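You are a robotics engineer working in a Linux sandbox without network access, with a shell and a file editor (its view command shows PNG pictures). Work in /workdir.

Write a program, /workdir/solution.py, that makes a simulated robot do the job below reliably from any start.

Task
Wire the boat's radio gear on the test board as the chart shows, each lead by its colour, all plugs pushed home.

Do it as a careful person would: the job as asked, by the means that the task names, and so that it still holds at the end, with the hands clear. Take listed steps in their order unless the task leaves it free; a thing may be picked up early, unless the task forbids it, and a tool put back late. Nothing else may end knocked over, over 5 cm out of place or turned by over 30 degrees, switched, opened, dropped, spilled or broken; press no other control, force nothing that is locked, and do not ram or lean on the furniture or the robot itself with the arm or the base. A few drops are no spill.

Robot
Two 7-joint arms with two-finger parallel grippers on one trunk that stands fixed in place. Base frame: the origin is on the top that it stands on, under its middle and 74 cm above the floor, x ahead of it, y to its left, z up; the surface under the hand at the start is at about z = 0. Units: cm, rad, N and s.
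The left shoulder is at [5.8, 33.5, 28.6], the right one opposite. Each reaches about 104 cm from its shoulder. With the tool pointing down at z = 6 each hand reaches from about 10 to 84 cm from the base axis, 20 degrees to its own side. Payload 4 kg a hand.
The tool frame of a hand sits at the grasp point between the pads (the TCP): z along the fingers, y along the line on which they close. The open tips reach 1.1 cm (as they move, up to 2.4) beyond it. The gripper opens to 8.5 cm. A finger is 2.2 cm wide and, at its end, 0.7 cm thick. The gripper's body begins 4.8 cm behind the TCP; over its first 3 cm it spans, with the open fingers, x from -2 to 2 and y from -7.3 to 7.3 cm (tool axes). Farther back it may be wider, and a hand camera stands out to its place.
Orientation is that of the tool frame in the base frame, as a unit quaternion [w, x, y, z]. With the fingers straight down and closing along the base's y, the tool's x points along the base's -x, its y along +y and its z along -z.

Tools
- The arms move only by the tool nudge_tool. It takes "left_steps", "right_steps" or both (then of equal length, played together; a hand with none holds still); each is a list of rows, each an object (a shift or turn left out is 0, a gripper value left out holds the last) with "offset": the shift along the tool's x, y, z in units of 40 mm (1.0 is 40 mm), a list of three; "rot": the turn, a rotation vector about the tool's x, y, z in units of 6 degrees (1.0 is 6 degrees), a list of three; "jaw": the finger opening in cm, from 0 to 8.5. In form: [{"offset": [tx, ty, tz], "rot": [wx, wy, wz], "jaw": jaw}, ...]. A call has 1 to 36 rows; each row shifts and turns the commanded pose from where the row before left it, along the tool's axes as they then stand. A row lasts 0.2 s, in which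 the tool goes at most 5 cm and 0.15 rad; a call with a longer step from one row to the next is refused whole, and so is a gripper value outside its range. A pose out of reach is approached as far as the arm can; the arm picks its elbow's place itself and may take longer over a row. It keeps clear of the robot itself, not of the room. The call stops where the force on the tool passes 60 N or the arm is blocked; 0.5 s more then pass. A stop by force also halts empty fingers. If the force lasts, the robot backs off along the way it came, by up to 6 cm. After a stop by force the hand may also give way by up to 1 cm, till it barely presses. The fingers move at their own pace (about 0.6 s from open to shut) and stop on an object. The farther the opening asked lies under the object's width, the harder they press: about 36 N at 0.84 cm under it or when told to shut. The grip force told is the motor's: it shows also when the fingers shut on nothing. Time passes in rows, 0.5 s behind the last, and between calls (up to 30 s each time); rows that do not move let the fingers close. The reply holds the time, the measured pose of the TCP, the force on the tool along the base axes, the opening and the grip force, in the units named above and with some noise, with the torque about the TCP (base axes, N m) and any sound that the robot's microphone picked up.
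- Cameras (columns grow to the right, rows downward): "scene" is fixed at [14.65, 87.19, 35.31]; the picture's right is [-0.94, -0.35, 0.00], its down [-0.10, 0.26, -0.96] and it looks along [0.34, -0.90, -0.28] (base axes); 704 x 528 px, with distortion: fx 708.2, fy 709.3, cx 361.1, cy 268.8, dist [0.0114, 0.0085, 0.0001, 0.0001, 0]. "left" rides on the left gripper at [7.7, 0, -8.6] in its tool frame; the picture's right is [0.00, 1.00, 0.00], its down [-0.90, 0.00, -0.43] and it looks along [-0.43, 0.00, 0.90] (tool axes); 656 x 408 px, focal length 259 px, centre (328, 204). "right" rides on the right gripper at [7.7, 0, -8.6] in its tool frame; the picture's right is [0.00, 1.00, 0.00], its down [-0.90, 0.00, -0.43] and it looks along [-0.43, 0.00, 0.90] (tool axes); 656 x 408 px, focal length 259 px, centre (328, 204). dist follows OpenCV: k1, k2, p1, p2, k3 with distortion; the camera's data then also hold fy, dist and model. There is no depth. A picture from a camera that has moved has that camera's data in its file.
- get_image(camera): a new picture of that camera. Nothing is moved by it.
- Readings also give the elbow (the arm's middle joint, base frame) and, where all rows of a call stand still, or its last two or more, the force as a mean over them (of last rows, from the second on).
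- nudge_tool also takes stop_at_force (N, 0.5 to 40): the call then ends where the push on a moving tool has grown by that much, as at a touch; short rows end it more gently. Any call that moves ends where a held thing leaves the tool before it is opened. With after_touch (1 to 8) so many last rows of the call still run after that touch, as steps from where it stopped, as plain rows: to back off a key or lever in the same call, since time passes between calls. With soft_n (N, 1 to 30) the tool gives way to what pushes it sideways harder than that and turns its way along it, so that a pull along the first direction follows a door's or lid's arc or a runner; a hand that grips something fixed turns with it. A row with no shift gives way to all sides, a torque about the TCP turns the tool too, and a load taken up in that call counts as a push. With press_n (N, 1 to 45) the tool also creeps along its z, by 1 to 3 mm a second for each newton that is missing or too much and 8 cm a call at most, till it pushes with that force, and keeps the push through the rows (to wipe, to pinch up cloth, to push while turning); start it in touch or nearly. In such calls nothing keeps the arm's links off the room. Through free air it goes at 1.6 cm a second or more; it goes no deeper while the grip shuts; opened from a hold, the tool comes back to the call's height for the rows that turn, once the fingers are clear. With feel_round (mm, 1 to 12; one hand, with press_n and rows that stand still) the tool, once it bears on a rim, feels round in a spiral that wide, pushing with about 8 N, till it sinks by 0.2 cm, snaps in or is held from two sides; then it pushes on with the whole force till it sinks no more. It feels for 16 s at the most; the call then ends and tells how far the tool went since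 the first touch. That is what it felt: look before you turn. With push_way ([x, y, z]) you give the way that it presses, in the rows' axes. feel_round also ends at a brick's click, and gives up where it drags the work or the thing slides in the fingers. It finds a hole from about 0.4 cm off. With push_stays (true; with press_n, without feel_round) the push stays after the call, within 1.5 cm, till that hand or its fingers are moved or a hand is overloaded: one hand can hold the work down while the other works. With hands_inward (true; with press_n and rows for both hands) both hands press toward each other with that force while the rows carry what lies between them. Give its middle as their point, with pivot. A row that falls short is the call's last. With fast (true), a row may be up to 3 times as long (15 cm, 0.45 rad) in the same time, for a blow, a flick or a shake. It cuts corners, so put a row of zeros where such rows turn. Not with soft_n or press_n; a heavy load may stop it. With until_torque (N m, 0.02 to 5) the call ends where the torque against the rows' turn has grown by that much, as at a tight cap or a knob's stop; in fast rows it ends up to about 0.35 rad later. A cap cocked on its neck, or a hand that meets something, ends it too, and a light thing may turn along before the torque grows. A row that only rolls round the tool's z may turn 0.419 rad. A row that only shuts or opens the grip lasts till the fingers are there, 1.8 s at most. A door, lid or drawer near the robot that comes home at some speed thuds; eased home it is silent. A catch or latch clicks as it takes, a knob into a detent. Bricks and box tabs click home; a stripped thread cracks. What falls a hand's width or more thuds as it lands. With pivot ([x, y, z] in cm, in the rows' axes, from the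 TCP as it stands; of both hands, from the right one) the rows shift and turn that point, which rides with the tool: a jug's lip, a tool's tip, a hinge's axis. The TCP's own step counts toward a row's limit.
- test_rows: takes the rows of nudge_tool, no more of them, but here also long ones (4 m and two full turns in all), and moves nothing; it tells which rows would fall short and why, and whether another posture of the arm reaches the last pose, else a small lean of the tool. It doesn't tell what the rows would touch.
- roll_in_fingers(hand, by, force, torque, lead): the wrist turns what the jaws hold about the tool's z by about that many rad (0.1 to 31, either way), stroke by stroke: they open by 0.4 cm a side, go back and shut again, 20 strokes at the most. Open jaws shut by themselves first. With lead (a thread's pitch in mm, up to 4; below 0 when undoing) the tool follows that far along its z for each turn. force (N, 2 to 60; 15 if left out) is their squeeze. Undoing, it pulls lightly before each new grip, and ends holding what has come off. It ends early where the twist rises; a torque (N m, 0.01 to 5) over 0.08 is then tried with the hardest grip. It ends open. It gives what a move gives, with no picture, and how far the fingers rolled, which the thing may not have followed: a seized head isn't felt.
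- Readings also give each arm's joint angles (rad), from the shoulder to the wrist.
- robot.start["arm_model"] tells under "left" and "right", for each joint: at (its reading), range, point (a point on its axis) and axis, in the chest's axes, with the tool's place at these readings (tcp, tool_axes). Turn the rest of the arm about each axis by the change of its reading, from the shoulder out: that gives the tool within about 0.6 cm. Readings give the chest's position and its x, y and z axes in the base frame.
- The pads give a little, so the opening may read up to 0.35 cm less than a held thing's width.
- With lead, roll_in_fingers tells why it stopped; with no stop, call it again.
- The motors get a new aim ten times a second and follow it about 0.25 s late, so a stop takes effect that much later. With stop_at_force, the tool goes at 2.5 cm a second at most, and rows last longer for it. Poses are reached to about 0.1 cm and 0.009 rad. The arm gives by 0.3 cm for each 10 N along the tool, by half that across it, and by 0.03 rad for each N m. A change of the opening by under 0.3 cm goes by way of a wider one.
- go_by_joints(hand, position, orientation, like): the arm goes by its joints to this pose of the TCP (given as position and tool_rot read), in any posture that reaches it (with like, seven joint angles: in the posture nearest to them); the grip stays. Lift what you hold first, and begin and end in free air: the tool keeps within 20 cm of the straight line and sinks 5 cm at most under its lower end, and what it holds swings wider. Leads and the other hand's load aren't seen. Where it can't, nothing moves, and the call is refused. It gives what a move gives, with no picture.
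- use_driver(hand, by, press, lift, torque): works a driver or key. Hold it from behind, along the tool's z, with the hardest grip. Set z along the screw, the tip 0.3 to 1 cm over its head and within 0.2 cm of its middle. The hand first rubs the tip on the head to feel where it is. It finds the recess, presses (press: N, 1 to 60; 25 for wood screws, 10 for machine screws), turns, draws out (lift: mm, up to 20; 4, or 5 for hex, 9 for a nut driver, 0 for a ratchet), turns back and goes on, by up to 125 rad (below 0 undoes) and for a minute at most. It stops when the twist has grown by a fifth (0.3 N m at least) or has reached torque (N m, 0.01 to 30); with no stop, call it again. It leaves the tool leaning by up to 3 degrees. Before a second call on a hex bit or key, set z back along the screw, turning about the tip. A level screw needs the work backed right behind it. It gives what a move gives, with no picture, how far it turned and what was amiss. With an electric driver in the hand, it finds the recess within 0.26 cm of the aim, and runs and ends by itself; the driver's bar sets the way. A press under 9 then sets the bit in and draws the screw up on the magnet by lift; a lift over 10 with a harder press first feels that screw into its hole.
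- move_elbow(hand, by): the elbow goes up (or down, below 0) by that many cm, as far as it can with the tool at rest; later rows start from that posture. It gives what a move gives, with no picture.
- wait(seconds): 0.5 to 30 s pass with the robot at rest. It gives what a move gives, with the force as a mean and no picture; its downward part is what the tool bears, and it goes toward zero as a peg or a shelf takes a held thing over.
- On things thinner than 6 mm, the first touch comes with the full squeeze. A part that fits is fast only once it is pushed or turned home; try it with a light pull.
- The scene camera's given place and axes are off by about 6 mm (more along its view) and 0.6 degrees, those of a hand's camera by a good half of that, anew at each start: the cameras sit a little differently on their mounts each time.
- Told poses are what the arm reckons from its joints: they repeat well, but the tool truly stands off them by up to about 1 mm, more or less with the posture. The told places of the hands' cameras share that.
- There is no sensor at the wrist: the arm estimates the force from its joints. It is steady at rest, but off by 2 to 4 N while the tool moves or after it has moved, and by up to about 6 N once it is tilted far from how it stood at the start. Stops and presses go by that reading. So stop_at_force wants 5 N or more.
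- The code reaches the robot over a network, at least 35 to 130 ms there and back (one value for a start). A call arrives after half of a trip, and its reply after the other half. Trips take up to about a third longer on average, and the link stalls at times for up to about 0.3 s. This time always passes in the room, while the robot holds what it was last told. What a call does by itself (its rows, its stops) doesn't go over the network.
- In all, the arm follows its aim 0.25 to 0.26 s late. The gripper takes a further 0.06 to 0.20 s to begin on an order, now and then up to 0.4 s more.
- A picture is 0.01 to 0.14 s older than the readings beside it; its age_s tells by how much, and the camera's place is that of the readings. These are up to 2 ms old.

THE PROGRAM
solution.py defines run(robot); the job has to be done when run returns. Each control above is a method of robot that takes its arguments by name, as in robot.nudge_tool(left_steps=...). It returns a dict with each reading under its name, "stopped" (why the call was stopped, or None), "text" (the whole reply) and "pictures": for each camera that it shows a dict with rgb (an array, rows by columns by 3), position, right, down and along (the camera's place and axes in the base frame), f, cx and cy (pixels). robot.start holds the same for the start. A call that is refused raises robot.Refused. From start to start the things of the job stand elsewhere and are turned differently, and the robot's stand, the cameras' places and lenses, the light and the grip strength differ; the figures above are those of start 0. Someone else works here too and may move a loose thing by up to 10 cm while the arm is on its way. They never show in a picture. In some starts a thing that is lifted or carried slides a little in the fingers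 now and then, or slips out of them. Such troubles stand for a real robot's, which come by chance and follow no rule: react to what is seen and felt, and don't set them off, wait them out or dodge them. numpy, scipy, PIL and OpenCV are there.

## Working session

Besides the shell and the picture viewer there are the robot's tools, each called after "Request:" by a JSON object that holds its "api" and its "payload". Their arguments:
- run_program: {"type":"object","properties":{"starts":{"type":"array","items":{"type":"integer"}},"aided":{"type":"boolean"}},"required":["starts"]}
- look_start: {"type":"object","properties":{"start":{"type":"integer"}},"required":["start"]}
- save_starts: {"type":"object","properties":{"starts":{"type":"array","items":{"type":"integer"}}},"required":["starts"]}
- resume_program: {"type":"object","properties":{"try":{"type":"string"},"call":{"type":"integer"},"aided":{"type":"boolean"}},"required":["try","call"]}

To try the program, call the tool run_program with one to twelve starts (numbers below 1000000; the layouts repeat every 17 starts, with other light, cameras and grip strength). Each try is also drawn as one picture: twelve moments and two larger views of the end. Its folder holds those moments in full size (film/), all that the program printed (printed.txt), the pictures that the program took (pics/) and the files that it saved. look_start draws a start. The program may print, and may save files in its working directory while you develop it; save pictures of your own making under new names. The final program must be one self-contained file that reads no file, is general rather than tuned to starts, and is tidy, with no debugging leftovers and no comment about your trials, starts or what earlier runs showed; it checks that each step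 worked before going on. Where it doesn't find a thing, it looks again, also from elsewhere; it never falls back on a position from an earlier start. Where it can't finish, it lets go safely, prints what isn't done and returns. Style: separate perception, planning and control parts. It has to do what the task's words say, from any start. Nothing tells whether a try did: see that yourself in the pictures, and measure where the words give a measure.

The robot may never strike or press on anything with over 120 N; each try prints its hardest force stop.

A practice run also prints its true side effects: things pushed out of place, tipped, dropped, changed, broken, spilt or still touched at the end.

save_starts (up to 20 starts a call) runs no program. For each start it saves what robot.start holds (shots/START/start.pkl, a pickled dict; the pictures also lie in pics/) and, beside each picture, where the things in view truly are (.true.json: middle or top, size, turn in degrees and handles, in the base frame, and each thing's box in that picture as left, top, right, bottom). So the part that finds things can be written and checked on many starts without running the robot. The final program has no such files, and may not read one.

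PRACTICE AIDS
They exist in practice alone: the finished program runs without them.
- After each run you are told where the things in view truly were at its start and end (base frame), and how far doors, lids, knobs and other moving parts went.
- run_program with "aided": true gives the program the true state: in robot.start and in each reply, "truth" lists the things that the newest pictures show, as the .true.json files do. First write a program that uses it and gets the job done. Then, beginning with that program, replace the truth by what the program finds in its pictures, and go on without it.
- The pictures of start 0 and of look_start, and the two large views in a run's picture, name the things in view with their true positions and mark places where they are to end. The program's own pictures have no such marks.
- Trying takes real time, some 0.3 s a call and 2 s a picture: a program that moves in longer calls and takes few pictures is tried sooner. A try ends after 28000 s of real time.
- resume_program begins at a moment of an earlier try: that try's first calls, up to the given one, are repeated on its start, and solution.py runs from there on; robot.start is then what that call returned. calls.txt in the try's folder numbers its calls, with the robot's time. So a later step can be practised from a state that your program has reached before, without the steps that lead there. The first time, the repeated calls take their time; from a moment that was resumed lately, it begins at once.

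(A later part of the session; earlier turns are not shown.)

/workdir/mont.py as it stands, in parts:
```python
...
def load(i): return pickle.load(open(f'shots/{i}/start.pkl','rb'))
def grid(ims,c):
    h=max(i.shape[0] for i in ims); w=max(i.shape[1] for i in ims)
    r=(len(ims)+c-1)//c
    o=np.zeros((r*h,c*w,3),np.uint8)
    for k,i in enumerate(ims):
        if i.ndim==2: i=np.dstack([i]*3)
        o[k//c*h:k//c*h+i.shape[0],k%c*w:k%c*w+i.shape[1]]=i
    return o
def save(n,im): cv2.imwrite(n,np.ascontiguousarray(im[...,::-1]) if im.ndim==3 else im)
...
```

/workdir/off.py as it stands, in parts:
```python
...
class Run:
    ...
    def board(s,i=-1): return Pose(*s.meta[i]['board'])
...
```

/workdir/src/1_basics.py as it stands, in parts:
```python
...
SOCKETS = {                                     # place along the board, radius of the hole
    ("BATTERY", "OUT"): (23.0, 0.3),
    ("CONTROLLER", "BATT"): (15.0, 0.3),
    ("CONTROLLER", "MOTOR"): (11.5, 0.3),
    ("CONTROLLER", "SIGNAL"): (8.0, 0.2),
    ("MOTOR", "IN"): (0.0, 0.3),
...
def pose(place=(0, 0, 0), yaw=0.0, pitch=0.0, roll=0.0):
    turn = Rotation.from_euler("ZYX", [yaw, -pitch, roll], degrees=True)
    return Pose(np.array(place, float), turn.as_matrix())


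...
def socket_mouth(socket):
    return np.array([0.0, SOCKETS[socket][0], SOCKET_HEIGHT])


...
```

```bash
cd /workdir && cat src/4_plugs.py
```

```text
# ======================================================================================
# Perception: plugs and cords
# ======================================================================================

def body_edge_samples():
    """Points along the edges of a plug's body, and the normals of the two faces at each."""
    core, samples = BODY - BODY_ROUNDING, []
    for along, first, second in ((0, 1, 2), (1, 2, 0), (2, 0, 1)):
        for one, other in itertools.product((-1, 1), repeat=2):
            faces = one * np.eye(3)[first], other * np.eye(3)[second]
            for share in np.linspace(-0.9, 0.9, 10 if along == 0 else 5):
                samples.append(((faces[0] + faces[1] + share * np.eye(3)[along]) * core, *faces))
    return np.moveaxis(np.array(samples), 1, 0)


EDGE_POINTS, EDGE_FACE_A, EDGE_FACE_B = body_edge_samples()
TOP_EDGE, FOOT_EDGE, BOOT_EDGE = range(3)
EDGE_TRUST = [1.0, 0.3, 1.0]
SWELL = [0.02, 0, 0]
LOOSE_RESTRAINT = [0.05, 0.05, 0.1, 0.25, 0.15, 0.05, 1.0, 0.3, 1.0]    # on shifts, turns and swellings
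GRIPPED_RESTRAINT = [0.3, 0.5, 0.3, 5.0, 0.4, 5.0, 1.0, 1.0, 1.0]
SEATED_RESTRAINT = [0.05, 1.0, 5.0, 0.1, 3.0, 1.0, 1.0, 1.0, 1.0]


def plug_outline(plug, view):
    """Points on the outlines of body and boot (plug frame), their outward normals and their kinds.

    The upright faces of a white plug take the wood's colour, so they don't count as body.
    """
    eye = plug.pose.local(view.camera.place)
    sight = unit(eye - EDGE_POINTS)
    facing_a, facing_b = ((face * sight).sum(axis=1) > 0 for face in (EDGE_FACE_A, EDGE_FACE_B))
    lit_a, lit_b = ((face @ plug.pose.axes[2] > 0.4) | (face[:, 0] < 0) | (plug.colour != "white")
                    for face in (EDGE_FACE_A, EDGE_FACE_B))
    shown_a, shown_b = facing_a & lit_a, facing_b & lit_b
    inner = np.where(shown_a[:, None], EDGE_FACE_A, EDGE_FACE_B)
    outer = EDGE_FACE_A + EDGE_FACE_B - inner
    normals = unit(np.cross(np.cross(inner, outer), sight))
    bulge = np.where((facing_a & facing_b)[:, None], 0.5 * inner + 0.87 * outer, normals)
    kinds = np.where(inner @ plug.pose.axes[2] > 0.4, TOP_EDGE, FOOT_EDGE)
    on_outline = (shown_a != shown_b) & ((inner[:, 0] >= 0) | (abs(EDGE_POINTS[:, 1]) > 0.4))
    outline = list(zip(*(part[on_outline] for part in (EDGE_POINTS + BODY_ROUNDING * bulge, normals, kinds))))
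    across, upward = unit(np.cross([1, 0, 0], eye)), unit(eye * [0, 1, 1])
    for side in (-1, 1):
        for x in np.linspace(-2.15, -1.55, 4):
            radius = np.interp(x, [BOOT_END, -BODY[0]], [0.25, 0.41])
            outline.append(([x, 0, 0] + side * radius * across, side * across, BOOT_EDGE))
        for spread in (0.03, 0.08):
            end = [BOOT_END + 0.04 * (plug.colour != "white"), 0, 0] + 0.21 * upward + side * spread * across
            outline.append((end, unit(np.cross(across, eye - end)), BOOT_EDGE))
    return (np.array(part) for part in zip(*outline))


def other_colours(colours, colour):
    return colours[..., :len(COLOURS)].sum(axis=-1) - colours[..., COLOURS.index(colour)]


def measure_outline(plug, view, search):
    """For each outline point: its motion with the pose, the edge's offset and clarity, and if it is in sight."""
    points, normals, kinds = plug_outline(plug, view)
    steps = np.linspace(-search, search, 25)
    colours = view.colours_at(plug.pose(points[:, None] + normals[:, None] * steps[:, None]))
    profiles = colours[np.arange(len(points)), :, np.where(kinds == BOOT_EDGE, BLACK, COLOURS.index(plug.colour))]
    falls = np.maximum(-np.diff(profiles, axis=1), 0)
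    middles = (steps[1:] + steps[:-1]) / 2
    peaks = middles[ndimage.gaussian_filter1d(falls, 1.5, axis=1).argmax(axis=1)]
    falls *= abs(middles - peaks[:, None]) < 0.2
    contrast = falls.sum(axis=1)
    offsets = falls @ middles / (contrast + 1e-6)
    hidden = 1 - colours[..., VISIBLE] + other_colours(colours, plug.colour) * (abs(steps) < 0.2)
    motion = np.column_stack([normals, np.cross(points, normals), np.eye(3)[kinds]])
    return motion, offsets, ramp(contrast, 0.25, 0.6), hidden.max(axis=1) < 0.75


def fit_plug(plug, views, restraint=None):
    """Fit a plug's pose to its outlines.  Gives the plug and the share of the outline that fits.

    Each kind of edge may seem swollen or shrunk.  A restraint draws the plug toward the pose that
    it is expected in; without one it is drawn only toward lying level.
    """
    expected, swelling = restraint and plug.pose, np.zeros(3)
    restraint = np.diag(restraint or LOOSE_RESTRAINT)
    for search in (0.7, 0.7, 0.6, 0.5, 0.4, 0.3, 0.3, 0.25, 0.25, 0.25):
        measured = zip(*(measure_outline(plug, view, search) for view in views))
        motion, offsets, clarity, in_sight = (np.concatenate(part) for part in measured)
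        clarity *= in_sight
        drawn = plug.pose.inverse() @ (expected or pose(plug.pose.place, plug.pose.angles[0]))
        drawn = [*drawn.place, *Rotation.from_matrix(drawn.axes).as_rotvec(), *SWELL]
        change = np.concatenate([np.zeros(6), swelling])
        for scale in (search, search / 3, search / 6):
            weights = np.sqrt(clarity * (motion[:, 6:] @ EDGE_TRUST) / (1 + ((offsets - motion @ change) / scale) ** 2))
            change = np.linalg.lstsq(np.vstack([motion * weights[:, None], restraint]),
                                     np.concatenate([offsets * weights, restraint @ drawn]), rcond=None)[0]
        moved = plug.pose @ small_move(change)
        quarter_turns = round(moved.angles[2] / 90)
        plug, swelling = Plug(plug.colour, moved @ pose(roll=-90 * quarter_turns)), change[6:]
    SCORES["swelling"] = swelling  # DEV
    return plug, clarity @ (abs(offsets - motion @ change) < 0.1) / max(in_sight.sum(), 0.7 * len(in_sight))


def seen_colours(views, points):
    """The colours at points in space, as a mean over the views that show them."""
    total = sum(view.colours_at(points) for view in views)
    return total / np.maximum(total[..., VISIBLE:], 0.5)


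def likeness(colour, poses, views):
    """How much each pose looks like a plug: a coloured body on its own, a dark boot, then cord."""
    def colours(points):
        return seen_colours(views, np.array([each(points.reshape(-1, 3)) for each in poses]))

    own = COLOURS.index(colour)
    body = colours(lattice(np.linspace(-1, 1, 5), (-0.45, -0.15, 0.15, 0.45), [0.5])).mean(axis=1)
    body = body[:, own] / np.maximum(1 - 0.8 * other_colours(body, colour), 0.55)
    flanks = colours(lattice((-1.9, -0.9, 0, 0.7), (-1.4, 1.4), [0]))[..., own].mean(axis=1)
    boot = colours(lattice((-1.7, -1.85, -2.0), [0], [0.1])).mean(axis=1)
    cord = colours(lattice((-2.8, -3.2, 3.0, 3.5), (-0.3, 0, 0.3), [0]))[..., own].reshape(-1, 2, 2, 3)
    behind, ahead = cord.max(axis=3).mean(axis=2).T
    return 1.5 * body - 0.5 - flanks + 0.4 * (boot[:, SHADE] - boot[:, own]) + 0.4 * behind - 0.3 * ahead


def overlap(one, other):
    """Whether two finds claim the same body or the same boot."""
    spots = [[0, 0, 0], [BOOT_END + 0.5, 0, 0]]
    bodies, boots = np.linalg.norm(one.pose(spots) - other.pose(spots), axis=1)
    return bodies < 1.2 or (boots < 1.3 and one.colour == other.colour)


def find_plugs(views, board, xs, ys, colours, lenient):
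    """The plugs of these colours within a rectangle of the board's frame, the likeliest first."""
    step = 0.2
    grid = board(lattice(np.arange(*xs, step), np.arange(*ys, step), np.arange(1.2, 5.3, 0.8)))
    levels = [seen_colours(views, grid[:, :, k])[..., :len(COLOURS)] for k in range(grid.shape[2])]
    found = []
    for colour in colours:
        solid = np.stack([level[..., COLOURS.index(colour)] for level in levels], axis=2)
        solid = ndimage.gaussian_filter(solid ** 2, (0.55 / step, 0.55 / step, 0), mode="constant")
        solid *= 1 - 0.01 * np.arange(len(levels))
        best = solid.max(axis=2)
        peaks = np.argwhere((best == ndimage.maximum_filter(best, 9)) & (best > 0.17))
        for i, j in sorted(peaks, key=lambda peak: -best[tuple(peak)])[:10]:
            middle = grid[i, j, solid[i, j].argmax()] - [0, 0, 0.5]
            guesses = [pose(middle, yaw) @ pose([x, 0, 0]) for yaw in range(0, 360, 10) for x in (-0.6, 0, 0.6)]
            scores = likeness(colour, guesses, views)
            if scores.max() < 0.4:
                continue
            plug, fit = fit_plug(Plug(colour, guesses[scores.argmax()]), views)
            score = likeness(colour, [plug.pose], views)[0] + fit
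            if score > (1.3 if lenient else 1.65) and -0.3 < plug.pose.place[2] < 7:
                found.append((score, plug))
    plugs = []
    for _, plug in sorted(found, key=lambda entry: -entry[0]):
        if not any(overlap(plug, other) for other in plugs):
            plugs.append(plug)
            SCORES[plug] = _  # DEV
    return plugs


def find_clutter(views, board, xs, ys, step):
    """Points on the cords and plugs within a rectangle of the board's frame, and their layers."""
    heights = np.arange(-1.5, 7.0, 0.25)
    grid = board(lattice(np.arange(*xs, step), np.arange(*ys, step), heights))
    agreement, witnesses, filled = 0, 0, 1
    for view in views:
        colours = view.colours_at(grid)
        agreement = agreement + colours[..., :BLACK + 1]
        witnesses = witnesses + colours[..., VISIBLE]
        filled = np.minimum(filled, colours[..., :BLACK + 1].sum(axis=-1) + 1 - colours[..., VISIBLE])
    solid = agreement * (filled / np.maximum(witnesses, 2))[..., None]
    solid *= (heights[:, None] < 3.8) | (agreement > 0.75 * len(views))
    points, layers = [], []
    for layer in range(BLACK + 1):
        middle = ndimage.gaussian_filter(solid[..., layer] ** 2, (0.7, 0.7, 3), mode="constant").argmax(axis=2)
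        i, j = np.nonzero((solid[..., layer].max(axis=2) > 0.55) & (abs(heights[middle] - 2.6) < 3.2))
        points.append(grid[i, j, middle[i, j]])
        layers.append(np.full(len(i), layer))
    return np.concatenate(points), np.concatenate(layers)


def follow_cord(plug, points):
    """Poses along the cord behind a plug, a cm apart, as far as these points of its colour show it."""
    trail = [pose(plug.pose([BOOT_END, 0, 0]), plug.pose.angles[0])]
    while len(trail) < 10:
        options = []
        for bend in range(-24, 25, 6):
            ahead = trail[-1] @ pose(yaw=bend) @ pose([-1, 0, 0])
            near = points[np.linalg.norm((points - ahead.place) * [1, 1, 0.2], axis=1) < 0.35]
            options.append((len(near) - abs(bend) / 10, ahead, near))
        support, ahead, near = max(options, key=lambda option: option[0])
        if support < 3:
            break
        trail.append(ahead.at_height(np.median(near[:, 2])))
    return trail


def measure_held(plug, view):
    """The plug as it sits in the fingers, or None if it is gone or has slid too far to be measured well."""
    seen, fit = fit_plug(plug, [view], GRIPPED_RESTRAINT)
    slide = plug.pose.inverse() @ seen.pose
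    size = max(np.linalg.norm(slide.place) / 0.55, abs(slide.angles[1]) / 11)
    note("   held", slide, fit, size)  # DEV
    if size > 1 or fit < (0.35 if plug.colour == "white" else 0.65):
        return None
    share = 0.5 + 0.5 * ramp(size, 0.25, 0.5)   # a small slide may as well be an error of this picture
    return Plug(plug.colour, plug.pose @ pose(slide.place * [share, 1, share], pitch=slide.angles[1] * share))


def is_home(colour, seat, views):
    """Whether a plug of this colour is seen right up against its socket."""
    seen, fit = max((fit_plug(Plug(colour, seat @ pose([-gap, 0, 0])), views, SEATED_RESTRAINT) for gap in (0, 0.6, 1.2)),
                    key=lambda result: result[1])
    note("   home?", colour, seat.inverse() @ seen.pose, fit)  # DEV
    return fit > 0.4 and seat.local(seen.pose.place)[0] > -0.3
```

```bash
cd /workdir && cat sm.py cl.py off.py ev.py src/dev.py build.py 2>/dev/null; ls; ls runs | tail -30
```

```text
"""one line per step"""
import sys,re,glob
for pat in sys.argv[1:]:
  for d in sorted(glob.glob('runs/'+pat)):
    print('==',d[5:]); steps=[['',[]]]
    for l in open(d+'/log.txt'):
        if 'STEP' in l: steps.append([l,[]])
        else: steps[-1][1].append(l)
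    ok=0
    for h,L in steps:
        t=''.join(L); out=[]
        for l in L:
            b=' '.join(l.split()[3:])
            if re.match('SETBACK|EVENT|MISSING|NOT HOME|END|POSTURE|CRASH|LAY|felt|INSERT False',b): out.append(re.sub(r'\|.*>|\(.. ?\w* hand\)|[\'"]','',b)[:75])
            m=re.match(r'grips \d+ (\S+)',b)
            if m and float(m[1].split('@')[0])>0.3: out.append(m[1])
            m=re.match(r'held <(\S+) \S+ (\S+)\|\S+ (\S+) \S+> (\S+) (\S+)',b)
            if m and (abs(float(m[1]))>.25 or abs(float(m[2]))>.25 or abs(float(m[3]))>5 or float(m[4])<.45 or float(m[5])>.6): out.append(l.split()[1]+' '+b)
        if t.count(' push ')>1: out.append('push2')
        if out:
            w=h.split()
            print('  ','.'*ok,*(w[:2]+[w[4],re.sub(r'\.\d+','',' '.join(w[5:9])),re.sub(r"[()',]",'',w[10][:6]+'-'+w[11]),w[12][0],w[13][0],w[14]] if w else []),'|',' | '.join(out)); ok=0
        elif h: ok+=1
"""show clutter around a close-up: python3 cl.py run:view ..."""
from ev import *
ims=[]
for a in sys.argv[1:]:
    name,iv=a.split(':'); iv=int(iv); r=Run(name)
    for l in open(r.dir+'/log.txt'):
        m=re.match(r'c\d+ v%d t\d+ +fine (\w+) <(.*?)\|(.*?)>'%iv,l)
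        if m: p=Plug(m[1],pose([float(x) for x in m[2].split()],*[float(x) for x in m[3].split()]))
    views=[r.view(k) for k in (iv-2,iv-1,iv)]
    b=r.board(iv); x,y,_=b.local(p.pose.place)
    P,L=find_clutter(views,b,(x-11,min(x+11,-.3)),(y-11,y+11),.15)
    for v in views:
        w=100;c=v.project(p.pose.place).astype(int)
        ims.append(cv2.resize(np.pad(v.rgb.astype(np.uint8),((w,w),(w,w),(0,0)))[c[1]:c[1]+2*w,c[0]:c[0]+2*w][::-1,::-1],(280,280)))
    A=np.full((280,280,3),90,np.uint8);B=A.copy()
    for q,l in zip(P,L):
        u=(int(140-(q[1]-p.pose.place[1])*20),int(140-(q[0]-p.pose.place[0])*20))
        cv2.circle(A,u,1,[(255,0,0),(255,255,0),(255,255,255),(0,80,255),(0,0,0)][l],-1)
        cv2.circle(B,u,2,cv2.applyColorMap(np.uint8([[np.clip(q[2]/6*255,0,255)]]),cv2.COLORMAP_JET)[0,0,::-1].tolist(),-1)
    ims+=[A,B]
save('v/a.png',grid(ims,5))
"""offline access to the program's parts and to recorded runs"""
import glob,json,pickle
from mont import grid,save,load
_s=''.join(open(f).read() for f in sorted(glob.glob('/workdir/src/*.py')))+open('/workdir/dev.py').read().replace('open("log.txt", "w")','__import__("sys").stdout').replace('open("moves.txt", "w")','None')
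exec(compile(_s,'solution.py','exec'))
np.set_printoptions(precision=2,suppress=True,linewidth=160)
class Run:
    def __init__(s,name):
        s.dir='/workdir/runs/'+name; s.meta=pickle.load(open(s.dir+'/dev.pkl','rb'))
        s.files=[f for f in sorted(glob.glob(s.dir+'/pics/*.png'),key=lambda f:int(f.split('/')[-1].split('_')[0])) if '/000_' not in f]
        assert len(s.files)==len(s.meta),(len(s.files),len(s.meta))
    def rgb(s,i): return cv2.imread(s.files[i])[...,::-1]
    def view(s,i):
        p=json.load(open(s.files[i][:-3]+'json')); p['rgb']=s.rgb(i); m=s.meta[i]
        return View(p,Pose(*m['hand']),Pose(*m['mount']))
    def board(s,i=-1): return Pose(*s.meta[i]['board'])
def vis(v):
    c=np.dstack([v.layer(k) for k in range(5)])
    return np.clip(c@(np.array([[255,0,0],[255,255,0],[255,255,255],[0,80,255],[0,0,0]])-90)+90*(0.6+0.4*v.layer(7)[...,None]),0,255).astype(np.uint8)
"""close-up fit errors on recorded runs"""
from off import *
import off,re,sys,os
def runs(pat):
    for d in sorted(glob.glob('/workdir/runs/'+pat)):
        if os.path.exists(d+'/dev.pkl'): yield Run(d.split('/')[-1])
def cases(pat):
    for r in runs(pat):
        seen=[]
        for l in open(r.dir+'/log.txt'):
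            m=re.match(r'c\d+ v(\d+) t\d+ +fine (\w+) <(.*?)\|(.*?)>',l)
            if m and r.meta[int(m[1])]['truth']:
                i=int(m[1]); p=Plug(m[2],pose([float(x) for x in m[3].split()],*[float(x) for x in m[4].split()]))
                if any(np.linalg.norm(p.pose.place-q)<.4 for q in seen): continue
                seen.append(p.pose.place)
                yield r,i,p,[r.view(k) for k in (i-2,i-1,i)]
def held(pat,tag='front'):
    for r in runs(pat):
        for i,m in enumerate(r.meta):
            if m.get('tag')==tag and m['truth']: yield r,i,Plug(m['colour'],Pose(*m['hand'])@Pose(*m['held'])),[r.view(i)]
def score(C,gripped=False,verbose=False):
    E={c:[] for c in COLOURS}
    for r,i,p,views in C:
        q,fit=fit_plug(p,views,gripped)
        off._STATE['truth']=r.meta[i]['truth']; t=off._true(p.colour,q.pose)
        if t is None: continue
        e=[*t[0],q.pose.angles[1]+t[2],q.pose.angles[2],fit,*off.SCORES['swelling']]
        if abs(t[0]).max()<.8: E[p.colour].append(e)
        if verbose and (abs(e[3])>verbose or abs(e[2])>0.05*verbose): print(r.dir[-12:],i,p.colour,np.array(e),-t[2])
    for c in COLOURS: print(c[:3],len(E[c]),np.mean(E[c],0),np.std(E[c],0)[[0,2,3,4,5]])
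import glob,sys
s=''.join(open(f).read() for f in sorted(glob.glob('/workdir/src/*.py')))
if 'final' in sys.argv: s=''.join(l for l in s.splitlines(True) if not l.rstrip().endswith('# DEV'))
else: s+=open('/workdir/dev.py').read()
open('/workdir/solution.py','w').write(s); compile(s,'s','exec'); print(len(s.splitlines()),'lines')
M.pkl
base.py
build.py
cal.py
cl.py
dev.py
ev.py
geo.py
mont.py
off.py
pics
runs
shots
sm.py
sm.sh
solution.py
src
start0
t.py
t2.py
th.py
ts.py
v
002_start0
003_start0
003_start17
003_start34
004_start0
005_start11
005_start16
005_start3
007_start0
007_start1
007_start2
008_start10
008_start3
008_start4
008_start5
008_start6
008_start7
008_start8
008_start9
009_start11
009_start12
009_start13
009_start14
009_start15
009_start16
009_start18
009_start23
009_start25
009_start26
```

```bash
cd /workdir && python3 sm.py '009*'
```

```text
== 009_start11
   ... c112 v36 yellow <34 22 0|42 -7 CONT-MOTOR l F 0 | MISSING 3 4
    c140 v45 blue <25 -17 1|27 3 RECE-CH1 l F 0 | MISSING 2 5
    c168 v54 blue <30 -24 1|-52 -2 SERV-IN l F 0 | MISSING 1 6
    c196 v63 red <29 10 0|12 -3 BATT-OUT l F 0 | 1.60@2.6/1.4/z2.6/r0.0 | LAY <31.47 25.05 1.07
   . c239 v75 red <30 14 1|-63 -27 CONT-BATT r F 0 | 1.34@2.6/1.4/z2.6/r0.0 | LAY <31.47 20.05 0.80
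    c258 v80 red <31 22 0|23 -3 CONT-BATT r F 0 | 1.29@-2.7/1.4/z2.5/r4.8 | LAY <32.97 18.55 0.80
    c277 v85 red <33 18 1|-1 -16 CONT-BATT l F 0 | END real 694.31 cpu 24.74
== 009_start12
   ..... c158 v50 white <31 -6 0|25 5 CONT-SIGNAL l F 0 | 0.85@-0.8/2.2/z2.5/r3.6 | v54 held <0.27 -0.05 0.14|-0.1 -1.2 0.1> 0.68 0.56
    c182 v57 blue <37 -26 0|-21 5 RECE-CH1 l F 0 | EVENT left left hand out of reach, approached as far as the arm can: row 2 
    c206 v64 blue <34 -34 0|-49 4 SERV-IN r F 0 | END real 483.43 cpu 17.38
== 009_start13
    c38 v15 yellow <38 23 0|-25 7 CONT-MOTOR r F 0 | EVENT right right hand out of reach, approached as far as the arm can: row 
   .. c110 v36 red <38 -0 0|-17 -4 CONT-BATT r F 0 | 1.05@1.2/2.2/z2.5/r0.0 | LAY <34.93 10.06 0.80
    c129 v41 red <35 6 1|2 -1 CONT-BATT r F 0 | 1.08@-0.3/1.9/z3.3/r0.0 | LAY <36.41 20.57 1.07 | EVENT right stopped in row 7 : the held thing left the tool; the commanded  | SETBACK stopped in row 7 : the held thing left the tool; the commanded pose
    c147 v46 red <37 5 0|-2 -9 CONT-BATT r F 0 | 1.75@-7.3/1.4/z2.5/r9.5 | EVENT right heard: thud | LAY <36.41 20.57 1.91
   .. c214 v65 blue <30 -15 0|50 -8 RECE-CH1 l F 0 | v69 held <0.01 -0.03 -0.02|0.2 -7.7 -0.1> 1.00 0.70
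   . c262 v79 white <27 -10 0|-42 1 RECE-CH2 l F 0 | END real 635.51 cpu 21.48
== 009_start14
   ... c112 v36 yellow <39 24 0|24 0 MOTO-IN l F 0 | MISSING 2 4
    c140 v45 blue <37 -21 0|1 -3 SERV-IN r F 0 | MISSING 1 5
    c168 v54 blue <36 -12 0|1 -3 RECE-CH1 l F 0 | MISSING 0 6 | MISSING 0 6 | MISSING 0 6
    c204 v67 red <37 6 0|-17 -8 BATT-OUT l F 0 | 1.34@2.6/1.4/z2.6/r0.0 | LAY <36.49 25.05 0.80 | EVENT left stopped in row 8 : the held thing left the tool; the commanded p | SETBACK stopped in row 8 : the held thing left the tool; the commanded pose
    c222 v72 red <37 8 0|-11 0 BATT-OUT l F 0 | 1.64@0.1/1.9/z2.6/r0.0 | SETBACK stopped in row 11 : the force on the tool changed by as much as was
    c236 v77 red <37 8 0|-11 -1 BATT-OUT l F 0 | 1.47@0.1/1.9/z2.6/r0.0 | SETBACK stopped in row 11 : the force on the tool changed by as much as was
    c250 v82 red <36 5 0|19 10 CONT-BATT l F 0 | 1.49@-2.7/1.4/z2.5/r4.0 | LAY <36.50 18.55 0.80
   . c293 v94 red <40 10 0|-35 -12 CONT-BATT r F 0 | SETBACK the plug is no longer where it was seen
    c303 v98 red <40 10 0|-35 -13 CONT-BATT r F 0 | 4.35@-2.7/1.4/z2.6/r5.9 | SETBACK stopped in row 11 : the force on the tool changed by as much as was
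    c317 v103 red <41 11 0|-23 -12 CONT-BATT r F 0 | SETBACK there is no room for the fingers
    c329 v108 red <41 11 0|-22 -14 CONT-BATT l F 0 | 2.00@-9.3/1.4/z2.8/r11.2 | EVENT left heard: pop | LAY <29.02 8.04 2.17 | EVENT left heard: pop
    c350 v113 red <30 21 0|75 -4 CONT-BATT r F 0 | NOT HOME (BATTERY, OUT) | NOT HOME (CONTROLLER, SIGNAL)
    c384 v124 red <33 6 0|-36 1 BATT-OUT l F 0 | MISSING 0 7 | MISSING 0 7 | MISSING 0 7 | MISSING 0 7 | MISSING 0 7 | MISSING 0 7 | NOT HOME (CONTROLLER, SIGNAL) | END real 945.88 cpu 37.82
== 009_start15
    c40 v15 yellow <38 32 0|3 -5 CONT-MOTOR l F 0 | felt 0 <-0.20 0.13 0.34 | push2
   ...... c211 v64 blue <33 -12 0|20 4 RECE-CH1 l F 0 | END real 554.37 cpu 17.80
== 009_start16
   .... c136 v43 yellow <30 22 0|0 3 CONT-MOTOR r F 0 | v47 held <0.11 0.07 0.12|0.5 6.8 -0.2> 0.94 0.62
    c160 v50 yellow <34 16 0|53 -8 MOTO-IN r F 0 | SETBACK the plug is no longer where it was seen | MISSING 2 5
    c174 v56 yellow <34 16 0|53 -7 MOTO-IN r F 0 | SETBACK the plug is no longer where it was seen | MISSING 2 5
    c188 v62 blue <36 -17 0|-34 3 RECE-CH1 l F 0 | MISSING 1 6
    c216 v71 blue <31 -24 0|-59 -2 SERV-IN l F 0 | v75 held <-0.02 0.05 -0.06|-0.0 -8.5 -0.1> 0.98 0.77
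    c240 v78 yellow <34 16 0|52 -5 MOTO-IN r F 0 | SETBACK the plug is no longer where it was seen
    c250 v82 yellow <34 16 0|52 -7 MOTO-IN r F 0 | SETBACK the plug is no longer where it was seen | MISSING 0 7
    c264 v88 yellow <34 16 1|53 2 MOTO-IN r F 0 | 1.34@2.6/1.4/z2.6/r0.0 | LAY <36.50 2.07 0.80
    c283 v93 yellow <33 4 0|-41 7 MOTO-IN r F 0 | SETBACK the fingers did not close on the plug
    c299 v98 yellow <33 4 0|-41 6 MOTO-IN r F 0 | SETBACK the fingers did not close on the plug
    c315 v103 yellow <33 4 0|-41 5 MOTO-IN r F 0 | LAY <36.50 2.07 0.83
    c334 v108 yellow <32 3 1|-48 -9 MOTO-IN r F 0 | SETBACK the fingers did not close on the plug
    c350 v113 yellow <32 3 1|-46 -10 MOTO-IN r F 0 | LAY <36.50 2.07 1.00
    c369 v118 yellow <32 3 0|-45 6 MOTO-IN r F 0 | LAY <36.50 2.07 0.82 | END real 846.70 cpu 33.00
== 009_start18
   ..... c158 v50 red <36 8 1|-37 -14 CONT-BATT r F 0 | 1.34@2.6/1.4/z2.5/r0.0 | LAY <36.39 20.01 0.80 | EVENT right stopped in row 8 : the held thing left the tool; the commanded  | SETBACK stopped in row 8 : the held thing left the tool; the commanded pose
   .. c224 v69 blue <35 -11 1|28 6 RECE-CH1 l F 0 | END real 552.56 cpu 19.57
== 009_start23
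   ..... c158 v50 yellow <25 13 0|109 -8 MOTO-IN l F 12 | 1.30@-0.3/2.2/z3.1/r0.0 | v54 held <0.26 -0.04 0.14|0.1 -7.5 -0.0> 0.96 0.68
   . c206 v64 blue <20 -26 0|-79 -3 SERV-IN l F 0 | END real 498.07 cpu 17.84
== 009_start25
   ....... c206 v64 blue <29 -10 0|57 5 RECE-CH1 l F 0 | END real 510.35 cpu 18.47
== 009_start26
   ...... c182 v57 blue <29 -28 0|4 4 RECE-CH1 l F 0 | EVENT left left hand out of reach, approached as far as the arm can: row 4 
    c206 v64 blue <30 -36 0|-53 8 SERV-IN l F 0 | EVENT left left hand out of reach, approached as far as the arm can: row 11 | EVENT left left hand out of reach, approached as far as the arm can: row 1  | LAY <32.97 -29.81 0.80
    c228 v70 blue <33 -29 0|-25 5 SERV-IN l F 0 | EVENT left left hand out of reach, approached as far as the arm can: row 3  | END real 594.61 cpu 19.66
```

```bash
cd /workdir && cat dev.py mont.py; ls runs/009_start14 runs/009_start14/film
```

```text
# ---------------- development wrapper
import pickle, time, traceback
_LOG = open("log.txt", "w"); _CALLS = open("moves.txt", "w"); _VIEWS = []; _STATE = {"truth": None, "n": 0, "t": 0}; SCORES = {}
def _fmt(a):
    if isinstance(a, Pose): return "<%.2f %.2f %.2f|%.1f %.1f %.1f>" % (*a.place, *a.angles)
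    if isinstance(a, np.ndarray): return "[" + " ".join("%.2f" % v for v in a.ravel()) + "]"
    if isinstance(a, (float, np.floating)): return "%.2f" % a
    return str(a)
def note(*a): print("c%d v%d t%d" % (_STATE["n"], len(_VIEWS) - 1, _STATE["t"]), *map(_fmt, a), file=_LOG, flush=True)
def _true(colour, p):
    T = [t for t in _STATE["truth"] or [] if t["name"] == colour + " plug"]
    if not T: return None
    c = p([0.2 if colour in ("white", "blue") else 0, 0, 0])
    t = min(T, key=lambda t: np.linalg.norm(c - t["centre"]))
    return c - t["centre"], wrapped(t["yaw"] + 90), 90 - t["tilt"]
def note_plugs(tag, plugs):
    for p in plugs: note("  ", tag, p.colour, p.pose, SCORES.get(p), "err", *(_true(p.colour, p.pose) or ()))
def note_held(tag, arm, colour, held):
    _VIEWS[-1].update(tag=tag, colour=colour, held=(held.place, held.axes))
    note("  ", tag, held, arm.reading("grip_width"), "world", arm.hand @ held, "err", *(_true(colour, arm.hand @ held) or ()))
def record_view(arm):
    _VIEWS.append(dict(cam=arm.name, hand=(arm.hand.place, arm.hand.axes), mount=(arm.mount.place, arm.mount.axes), truth=_STATE["truth"], call=_STATE["n"], width=arm.reading("grip_width"), board=arm.board and (arm.board.place, arm.board.axes)))
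class _Spy:
    def __init__(s, r): s.r = r; s.start = r.start; s.Refused = r.Refused
    def __getattr__(s, name):
        def call(**k):
            _STATE["n"] += 1
            L = getattr(s.r, name)(**k)
            _STATE["truth"] = L.get("truth"); _STATE["t"] = L.get("time", _STATE["t"])
            h = k.get("hand") or ("left" if "left_steps" in k else "right")
            if h + "_position" in L:
                w, x, y, z = L[h + "_tool_rot"]
                p = Pose(np.array(L[h + "_position"]), Rotation.from_quat([x, y, z, w]).as_matrix() @ HAND_TO_TOOL)
                extra = [l for l in L["text"].split("\n") if not l.startswith(("left_", "right_", "time", "chest", "stops so far")) and "allow a turn" not in l]
                print(_STATE["n"], L["time"], name[:5], h[0], _fmt(p), "F", L[h + "_wrist_force"], L[h + "_grip_width"], L[h + "_grasp_force"], "J", _fmt(np.array(L[h + "_joint angles"])), *extra, file=_CALLS, flush=True)
                odd = [l for l in extra if "since the first touch" not in l and l != "heard: snap" and "it sank" not in l and "as much as was asked" not in l]
                if odd: note("EVENT", h, *[l[:130] for l in odd])
            return L
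        return call
_run = run
def run(robot):
    t = time.time()
    try: _run(_Spy(robot))
    except Exception: note("CRASH", traceback.format_exc()); print("CRASH")
    note("END real", time.time() - t, "cpu", time.process_time())
    pickle.dump(_VIEWS, open("dev.pkl", "wb"))
import pickle,numpy as np,cv2,sys
def load(i): return pickle.load(open(f'shots/{i}/start.pkl','rb'))
def grid(ims,c):
    h=max(i.shape[0] for i in ims); w=max(i.shape[1] for i in ims)
    r=(len(ims)+c-1)//c
    o=np.zeros((r*h,c*w,3),np.uint8)
    for k,i in enumerate(ims):
        if i.ndim==2: i=np.dstack([i]*3)
        o[k//c*h:k//c*h+i.shape[0],k%c*w:k%c*w+i.shape[1]]=i
    return o
def save(n,im): cv2.imwrite(n,np.ascontiguousarray(im[...,::-1]) if im.ndim==3 else im)
if __name__=='__main__':
    for g in range(3):
        save(f'v/sc{g}.png',grid([load(i)['pictures']['scene']['rgb'] for i in range(g*6,g*6+6)],3))
runs/009_start14:
calls.txt
dev.pkl
film
film.png
log.txt
moves.txt
pics
printed.txt
solution.py

runs/009_start14/film:
00_0s.png
01_37s.png
02_77s.png
03_102s.png
04_127s.png
05_166s.png
06_235s.png
07_292s.png
08_363s.png
09_448s.png
10_625s.png
11_701s.png
```

```bash
cd /workdir && cat src/2_view.py; grep -h "STEP\|order cost" runs/009_start14/log.txt | head -20
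```

```text
# ======================================================================================
# Perception: pictures
# ======================================================================================

class View:
    """A picture of a hand camera, with the hand's pose and the correction of the camera's mount."""

    def __init__(self, picture, hand, mount):
        left, _, right = np.linalg.svd(np.transpose([picture[k] for k in ("right", "down", "along")]))
        self.told = Pose(np.array(picture["position"], float), left @ right)
        self.camera = self.told @ mount
        self.hand = hand
        self.rgb = np.asarray(picture["rgb"], np.float32)
        self.focal = picture["f"]
        self.centre = np.array([picture["cx"], picture["cy"]]) - 0.5

    def project(self, points):
        seen = self.camera.local(points)
        return seen[..., :2] / np.maximum(seen[..., 2:], 0.1) * self.focal + self.centre

    def rays(self, pixels):
        flat = (np.asarray(pixels, float) - self.centre) / self.focal
        return np.concatenate([flat, np.ones_like(flat[..., :1])], axis=-1) @ self.camera.axes.T

    def on_level(self, pixels, height):
        rays = self.rays(pixels)
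        return self.camera.place + rays * (height - self.camera.place[2]) / rays[..., 2:]

    def sample(self, image, points):
        """The values that an image of this view has where these points appear."""
        pixels = self.project(points).astype(np.float32)
        table = pixels.reshape(len(pixels), -1, 2)
        values = cv2.remap(image, table, None, cv2.INTER_LINEAR)
        return values.reshape(pixels.shape[:-1] + image.shape[2:])

    def colours_at(self, points):
        return np.concatenate([self.sample(half, points) for half in self._layers], axis=-1)

    def layer(self, index):
        return self._layers[index // 4][..., index % 4]

    def _layers(self):
        visible = self._past_open_fingers()[..., None]
        layers = np.dstack([colour_map(self.rgb) * visible, visible]).astype(np.float32)
        return layers[..., :4].copy(), layers[..., 4:].copy()

    def _past_open_fingers(self):
        visible = np.ones(self.rgb.shape[:2], np.float32)
        parts = [lattice((-2.2, 2.2), (-7.3, 7.3), (4.6, 8))]
        for side in (-1, 1):
            parts.append(lattice((-1.3, 1.3), (4.1 * side, 5.7 * side), (-1.25, 3)))
            parts.append(lattice((-2.1, 2.1), (3.6 * side, 7.5 * side), (2.0, 8)))
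        for part in parts:
            corners = self.project(self.hand(part.reshape(-1, 3))).astype(np.int32)
            cv2.fillConvexPoly(visible, cv2.convexHull(corners), 0)
        return visible


def colour_map(rgb):
    """How much each pixel is red, yellow, white, blue, black, shaded and green.

    Colours are judged against the bare wood nearby, which cancels exposure, cast and glare.
    """
    light = np.log(cv2.GaussianBlur(rgb, (0, 0), 0.7) + 8)
    light -= np.median(light[:len(light) // 2:3, ::3].reshape(-1, 3), axis=0)
    for reach in (12, 4):
        r, g, b = np.moveaxis(light, 2, 0)
        wood = (abs(r - g) < 0.11) & (abs(b - g) < 0.16) & (g > -0.7) & (g < 0.3)
        sums = np.dstack([light * wood[..., None], wood.astype(np.float32)])
        sums = cv2.resize(sums, None, fx=0.25, fy=0.25, interpolation=cv2.INTER_AREA)
        sums = cv2.resize(cv2.GaussianBlur(sums, (0, 0), reach), light.shape[1::-1])
        light -= sums[..., :3] / (sums[..., 3:] + 0.01)
    r, g, b = np.moveaxis(light, 2, 0)
    red = ramp(r - g, 0.12, 0.45)
    green = ramp(g - r, 0.3, 0.5) * ramp(2 * g - r - b, 0.2, 0.35)
    yellow = ramp(2 * g - r - b + 0.5 * np.minimum(g, 0.4), 0.14, 0.5) * ramp(r - b, -0.05, 0.1)
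    blue = ramp(b - r, 0.5, 0.9) * ramp(b, -0.9, -0.5) * (1 - green)
    white = ramp(b, 0.1, 0.5) * ramp(b - r, 0.05, 0.2) * (1 - blue)
    plain = (1 - red) * (1 - blue) * (1 - green)
    black = ramp(-r, 0.4, 0.9) * ramp(b - r, 0.0, 0.2) * plain
    shade = ramp(-r, 0.1, 0.6) * plain
    return np.dstack([red, yellow, white, blue, black, shade, green])


# ======================================================================================
# Perception: the board
# ======================================================================================

def rough_board(view):
    """The board's pose from the foot of the green battery's front face, or None."""
    green = (view.layer(GREEN) > 0.5).astype(np.uint8)
    outlines, _ = cv2.findContours(green, cv2.RETR_EXTERNAL, cv2.CHAIN_APPROX_NONE)
    for outline in sorted(outlines, key=cv2.contourArea, reverse=True):
        if cv2.contourArea(outline) < 600:
            break
        points = view.on_level(outline[:, 0], BOARD_TOP) * [1, 1, 0]
        frames = [pose(yaw=yaw) for yaw in np.arange(-40, 40, 0.5)]
        frame = min(frames, key=lambda f: np.ptp(np.percentile(f.local(points)[:, 0], [2, 25])))
        points = frame.local(points)
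        front = np.percentile(points[:, 0], 14)
        foot = points[points[:, 0] < front + 0.5, 1]
        if 11 < np.ptp(foot) < 17:
            return frame @ pose([front, (foot.min() + foot.max()) / 2 - BATTERY_MIDDLE, 0])
    return None


def find_socket(view, board, socket, search):
    """The pixel of an empty socket (a dark hole in a grey ring) near its expected place, or None."""
    step, radius = 0.02, SOCKETS[socket][1]
    mouth = socket_mouth(socket)
    sight = mouth - board.local(view.camera.place)
    if unit(sight)[0] < 0.22 or view.colours_at(board([mouth]))[0, VISIBLE] < 0.5:
        return None
    inner, outer = round((radius + 0.22) / step), round(search / step)
    span = np.arange(-inner - outer, inner + outer + 1) * step
    face = view.sample(view.rgb, board(mouth + lattice([0], span, span)[0])).min(axis=2)
    distance = np.hypot(*np.mgrid[-inner:inner + 1, -inner:inner + 1]) * step
    scores = []
    for casing in (0.1, 0.5, 1.0):
        ring = np.select([distance < radius, distance < radius + 0.1], [0, 1], casing)
        ring = cv2.GaussianBlur(ring.astype(np.float32), (0, 0), 2.4, sigmaY=2.2)
        scores.append(cv2.matchTemplate(face, ring, cv2.TM_CCOEFF_NORMED))
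    scores = np.max(scores, axis=0)
    offset = np.array(np.unravel_index(scores.argmax(), scores.shape)) - outer
    if scores.max() < 0.7 or abs(offset).max() == outer:
        return None
    return view.project(board(mouth + [0, *offset * step]))


def calibrate(views, rough):
    """Solve for the camera's mount and the board's pose from the sockets in several views.

    Gives (mount, board), or None if too few sockets agree.
    """
    leeway = np.array([0.4, 0.4, 0.5, 0.007, 0.007, 0.007, 3.0, 3.0, 0.1, 0.003, 0.001, 0.1])

    def apply(values):
        for view in views:
            view.camera = view.told @ small_move(values[:6])
        return rough @ small_move(values[6:])

    def misfit(values):
        board = apply(values)
        errors = [view.project(board(socket_mouth(socket))) - pixel for view, socket, pixel in sightings]
        return np.concatenate([np.ravel(errors) / 0.4, values / leeway / 2])

    def sight(values, search):
        board = apply(values)
        return [(view, socket, pixel) for view in views for socket in SOCKETS
                if (pixel := find_socket(view, board, socket, search)) is not None]

    guesses = [np.array([0] * 6 + [x, y] + [0] * 4, float) for x in (0, -0.9, 0.9, -1.8, 1.8) for y in (0, -1.2, 1.2)]
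    values = max(guesses, key=lambda guess: len(sight(guess, 1.1)))
    for search in (1.3, 0.9, 0.4):
        sightings = sight(values, search)
        if len(sightings) < 5:
            return None
        for loss in ("soft_l1", "cauchy"):
            values = least_squares(misfit, values, loss=loss, x_scale=leeway).x
    errors = np.linalg.norm(misfit(values)[:-12].reshape(-1, 2), axis=1)
    agreeing = [view for (view, _, _), error in zip(sightings, errors) if error < 3]
    note("calibrate", len(sightings), len(agreeing), len(set(agreeing)), np.median(errors) * 0.4, values[:3], np.degrees(values[3:6]), apply(values))  # DEV
    if len(agreeing) < 10 or len(set(agreeing)) < 4:
        return None
    return small_move(values[:6]), apply(values)


c40 v15 t73 order cost 1.42
c40 v15 t73 STEP white <35.76 -8.92 0.64|-4.2 -2.5 -3.0> ('RECEIVER', 'CH2') left False 0
c64 v22 t110 order cost 1.41
c64 v22 t110 STEP white <36.56 3.10 0.57|3.0 -1.4 4.0> ('CONTROLLER', 'SIGNAL') right False 0
c88 v29 t148 order cost 1.31
c88 v29 t148 STEP yellow <35.11 33.74 0.44|30.8 -5.6 4.3> ('CONTROLLER', 'MOTOR') left False 0
c112 v36 t187 order cost 1.29
c112 v36 t187 STEP yellow <39.97 24.36 0.57|24.4 0.9 -3.5> ('MOTOR', 'IN') left False 0
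c140 v45 t231 order cost 0.07
c140 v45 t231 STEP blue <37.41 -21.37 0.76|1.5 -3.4 -8.7> ('SERVO', 'IN') right False 0
c168 v54 t271 order cost 0.01
c168 v54 t271 STEP blue <36.62 -12.53 0.60|1.8 -3.4 -8.7> ('RECEIVER', 'CH1') left False 0
c204 v67 t321 order cost 0.46
c204 v67 t321 STEP red <37.04 6.48 0.93|-17.4 -8.5 2.7> ('BATTERY', 'OUT') left False 0
c222 v72 t350 order cost 3.22
c222 v72 t350 STEP red <37.61 8.38 0.73|-11.8 0.4 4.7> ('BATTERY', 'OUT') left False 0
c236 v77 t373 order cost 3.23
c236 v77 t373 STEP red <37.65 8.37 0.65|-11.7 -1.3 2.7> ('BATTERY', 'OUT') left False 0
c250 v82 t396 order cost 3.63
c250 v82 t396 STEP red <36.33 5.51 0.57|19.9 10.7 -2.9> ('CONTROLLER', 'BATT') left False 0
```

View /workdir/runs/009_start14/film.png

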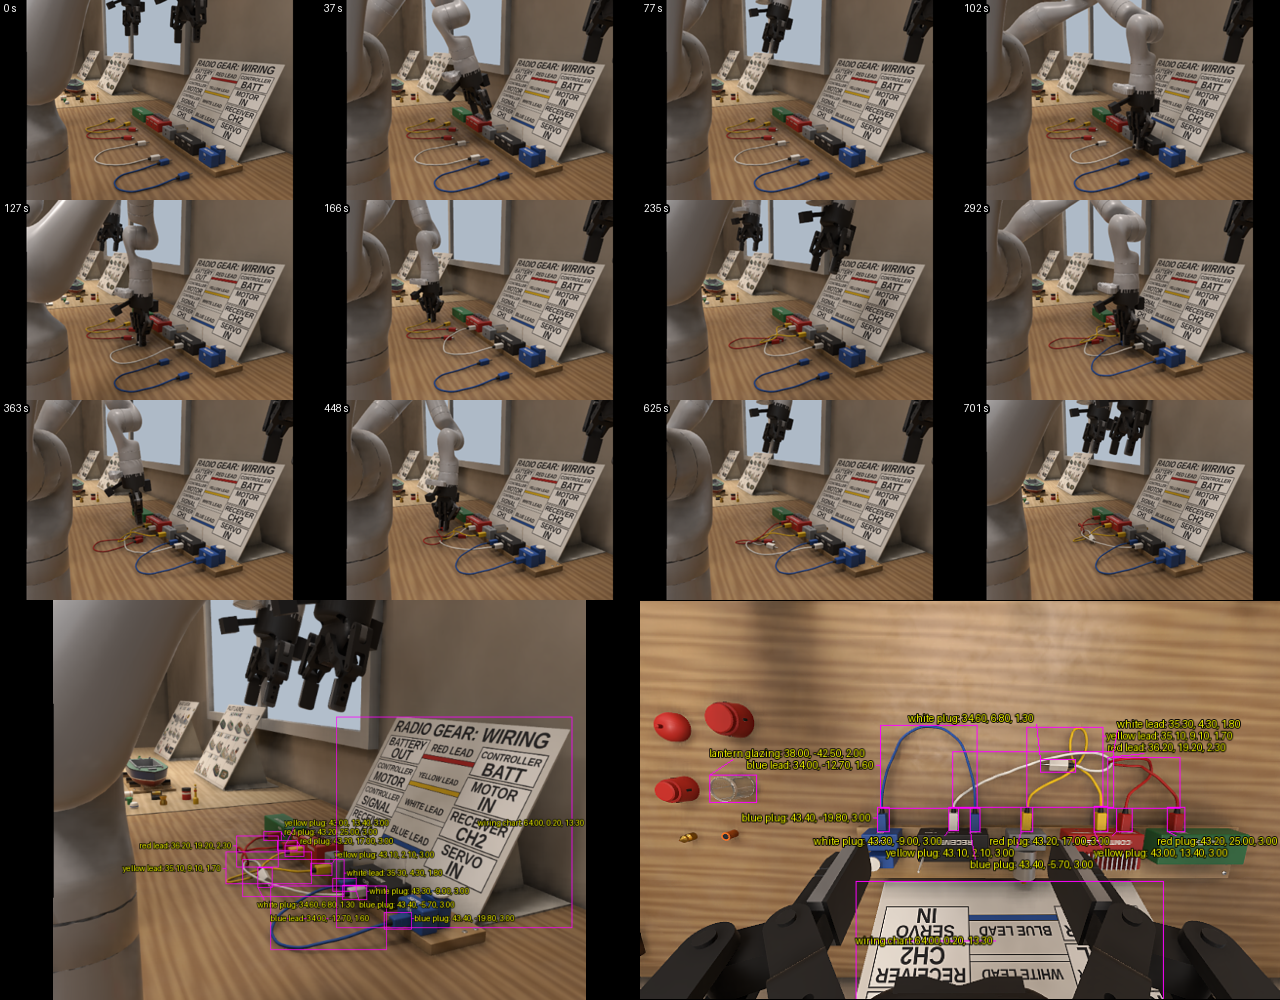

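```bash
cd /workdir && ls shots/3 shots/3/pics; python3 -c "
import json
T=json.load(open('shots/3/pics/000_scene.true.json'))
T=T if isinstance(T,list) else T.get('things',T)
for t in T: print(t)
" | cut -c1-250
```

```text
shots/3:
pics
start.pkl

shots/3/pics:
000_left.json
000_left.png
000_left.true.json
000_right.json
000_right.png
000_right.true.json
000_scene.json
000_scene.png
000_scene.true.json
{'name': 'red lead', 'centre': [29.0, 29.5, 0.3], 'corners': [[24.0, 26.9, 0.2], [35.3, 22.8, 0.7], [37.4, 33.2, 0.7], [25.9, 34.1, 0.2]], 'top_z': 0.7, 'box': [332, 374, 459, 471]}
{'name': 'red plug', 'centre': [39.5, 33.1, 0.7], 'size': [1.4, 1.4, 4.6], 'yaw': -95.0, 'tilt': 90, 'foot_top_z': [0.0, 1.4], 'box': [297, 417, 333, 438]}
{'name': 'red plug', 'centre': [37.3, 22.2, 0.7], 'size': [1.4, 1.4, 4.6], 'yaw': -106.0, 'tilt': 90, 'foot_top_z': [0.0, 1.4], 'box': [347, 359, 377, 379]}
{'name': 'yellow lead', 'centre': [28.3, 34.4, 0.4], 'corners': [[23.7, 37.7, 0.3], [24.8, 30.8, 0.6], [36.5, 31.2, 0.7], [35.1, 38.7, 0.7]], 'top_z': 0.7, 'box': [333, 420, 457, 506]}
{'name': 'yellow plug', 'centre': [37.1, 38.6, 0.7], 'size': [1.4, 1.4, 4.6], 'yaw': -92.0, 'tilt': 90, 'foot_top_z': [0.0, 1.4], 'box': [296, 460, 335, 482]}
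{'name': 'yellow plug', 'centre': [38.6, 31.4, 0.7], 'size': [1.4, 1.4, 4.6], 'yaw': -85.0, 'tilt': 90, 'foot_top_z': [0.0, 1.4], 'box': [308, 410, 346, 428]}
{'name': 'white lead', 'centre': [28.1, 5.7, 0.3], 'corners': [[22.8, 3.8, 0.2], [32.7, -2.9, 0.7], [37.6, 8.0, 0.7], [26.5, 11.0, 0.2]], 'top_z': 0.7, 'box': [391, 267, 498, 335]}
{'name': 'white plug', 'centre': [39.7, 7.1, 0.7], 'size': [1.4, 1.4, 5.0], 'yaw': -114.0, 'tilt': 90, 'foot_top_z': [0.0, 1.4], 'box': [366, 288, 392, 306]}
{'name': 'white plug', 'centre': [34.8, -3.9, 0.7], 'size': [1.4, 1.4, 5.0], 'yaw': -114.0, 'tilt': 90, 'foot_top_z': [0.0, 1.4], 'box': [415, 255, 441, 270]}
{'name': 'blue lead', 'centre': [21.2, -16.3, 0.3], 'corners': [[16.1, -14.0, 0.2], [16.9, -19.8, 0.2], [29.0, -20.3, 0.7], [28.4, -11.3, 0.7]], 'top_z': 0.7, 'box': [477, 216, 560, 256]}
{'name': 'blue plug', 'centre': [30.7, -11.1, 0.7], 'size': [1.4, 1.4, 5.0], 'yaw': -86.0, 'tilt': 90, 'foot_top_z': [0.0, 1.4], 'box': [447, 237, 477, 249]}
{'name': 'blue plug', 'centre': [31.3, -20.1, 0.7], 'size': [1.4, 1.4, 5.0], 'yaw': -86.0, 'tilt': 90, 'foot_top_z': [0.0, 1.4], 'box': [454, 211, 483, 221]}
{'name': 'wiring chart', 'centre': [63.2, 13.3, 13.3], 'size': [42.0, 19.3, 26.5], 'yaw': -90.0, 'tilt': 0, 'foot_top_z': [0.0, 26.5], 'box': [35, 72, 327, 409]}
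```

```bash
cd /workdir && cat > lay.py <<'E'
from off import *
import sys
ims=[]
C=dict(red=(255,40,40),yellow=(255,255,0),white=(255,255,255),blue=(60,120,255))
def U(p): return (int(250-p[1]*4.5),int(250-p[0]*4.5))
for i in range(17):
    T={}
    for k in (i,i+17,i+34):
      for f in glob.glob(f'shots/{k}/pics/*.true.json'):
        J=json.load(open(f)); J=J if isinstance(J,list) else J['things']
        for t in J: T[t['name'],tuple(np.round(np.array(t['centre'])/2))]=t
    im=np.full((250,500,3),70,np.uint8); im[0]=im[:,0]=0
    for t in T.values():
        n=t['name'].split()
        if n[-1]=='plug':
            p=pose(t['centre'],t['yaw']+90); cv2.line(im,U(p([-2.3,0,0])),U(p([1.3,0,0])),C[n[0]],4)
        elif n[-1]=='lead': cv2.polylines(im,[np.int32([U(c) for c in t['corners']])],False,C[n[0]],1)
        elif n[-1]=='chart':
            x,y,_=t['centre']; cv2.putText(im,'%d %.1f %.1f'%(i,x,y),(5,240),0,.5,(255,255,255))
        else: cv2.circle(im,U(t['centre']),int(max(t['size'][:2])*2.2),(0,255,0),1)
    for r in sorted(glob.glob(f'runs/00[5-9]_start{i}'))[-1:]:
        b=Run(r[5:]).board()
        for s,c in zip(SOCKETS,'red red yellow white yellow blue white - blue'.split()):
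            if c!='-': cv2.circle(im,U(b(socket_mouth(s))),4,C[c],-1)
    ims.append(im)
save('v/a.png',grid(ims,3))
E
python3 lay.py
```

```text
(no output)
```

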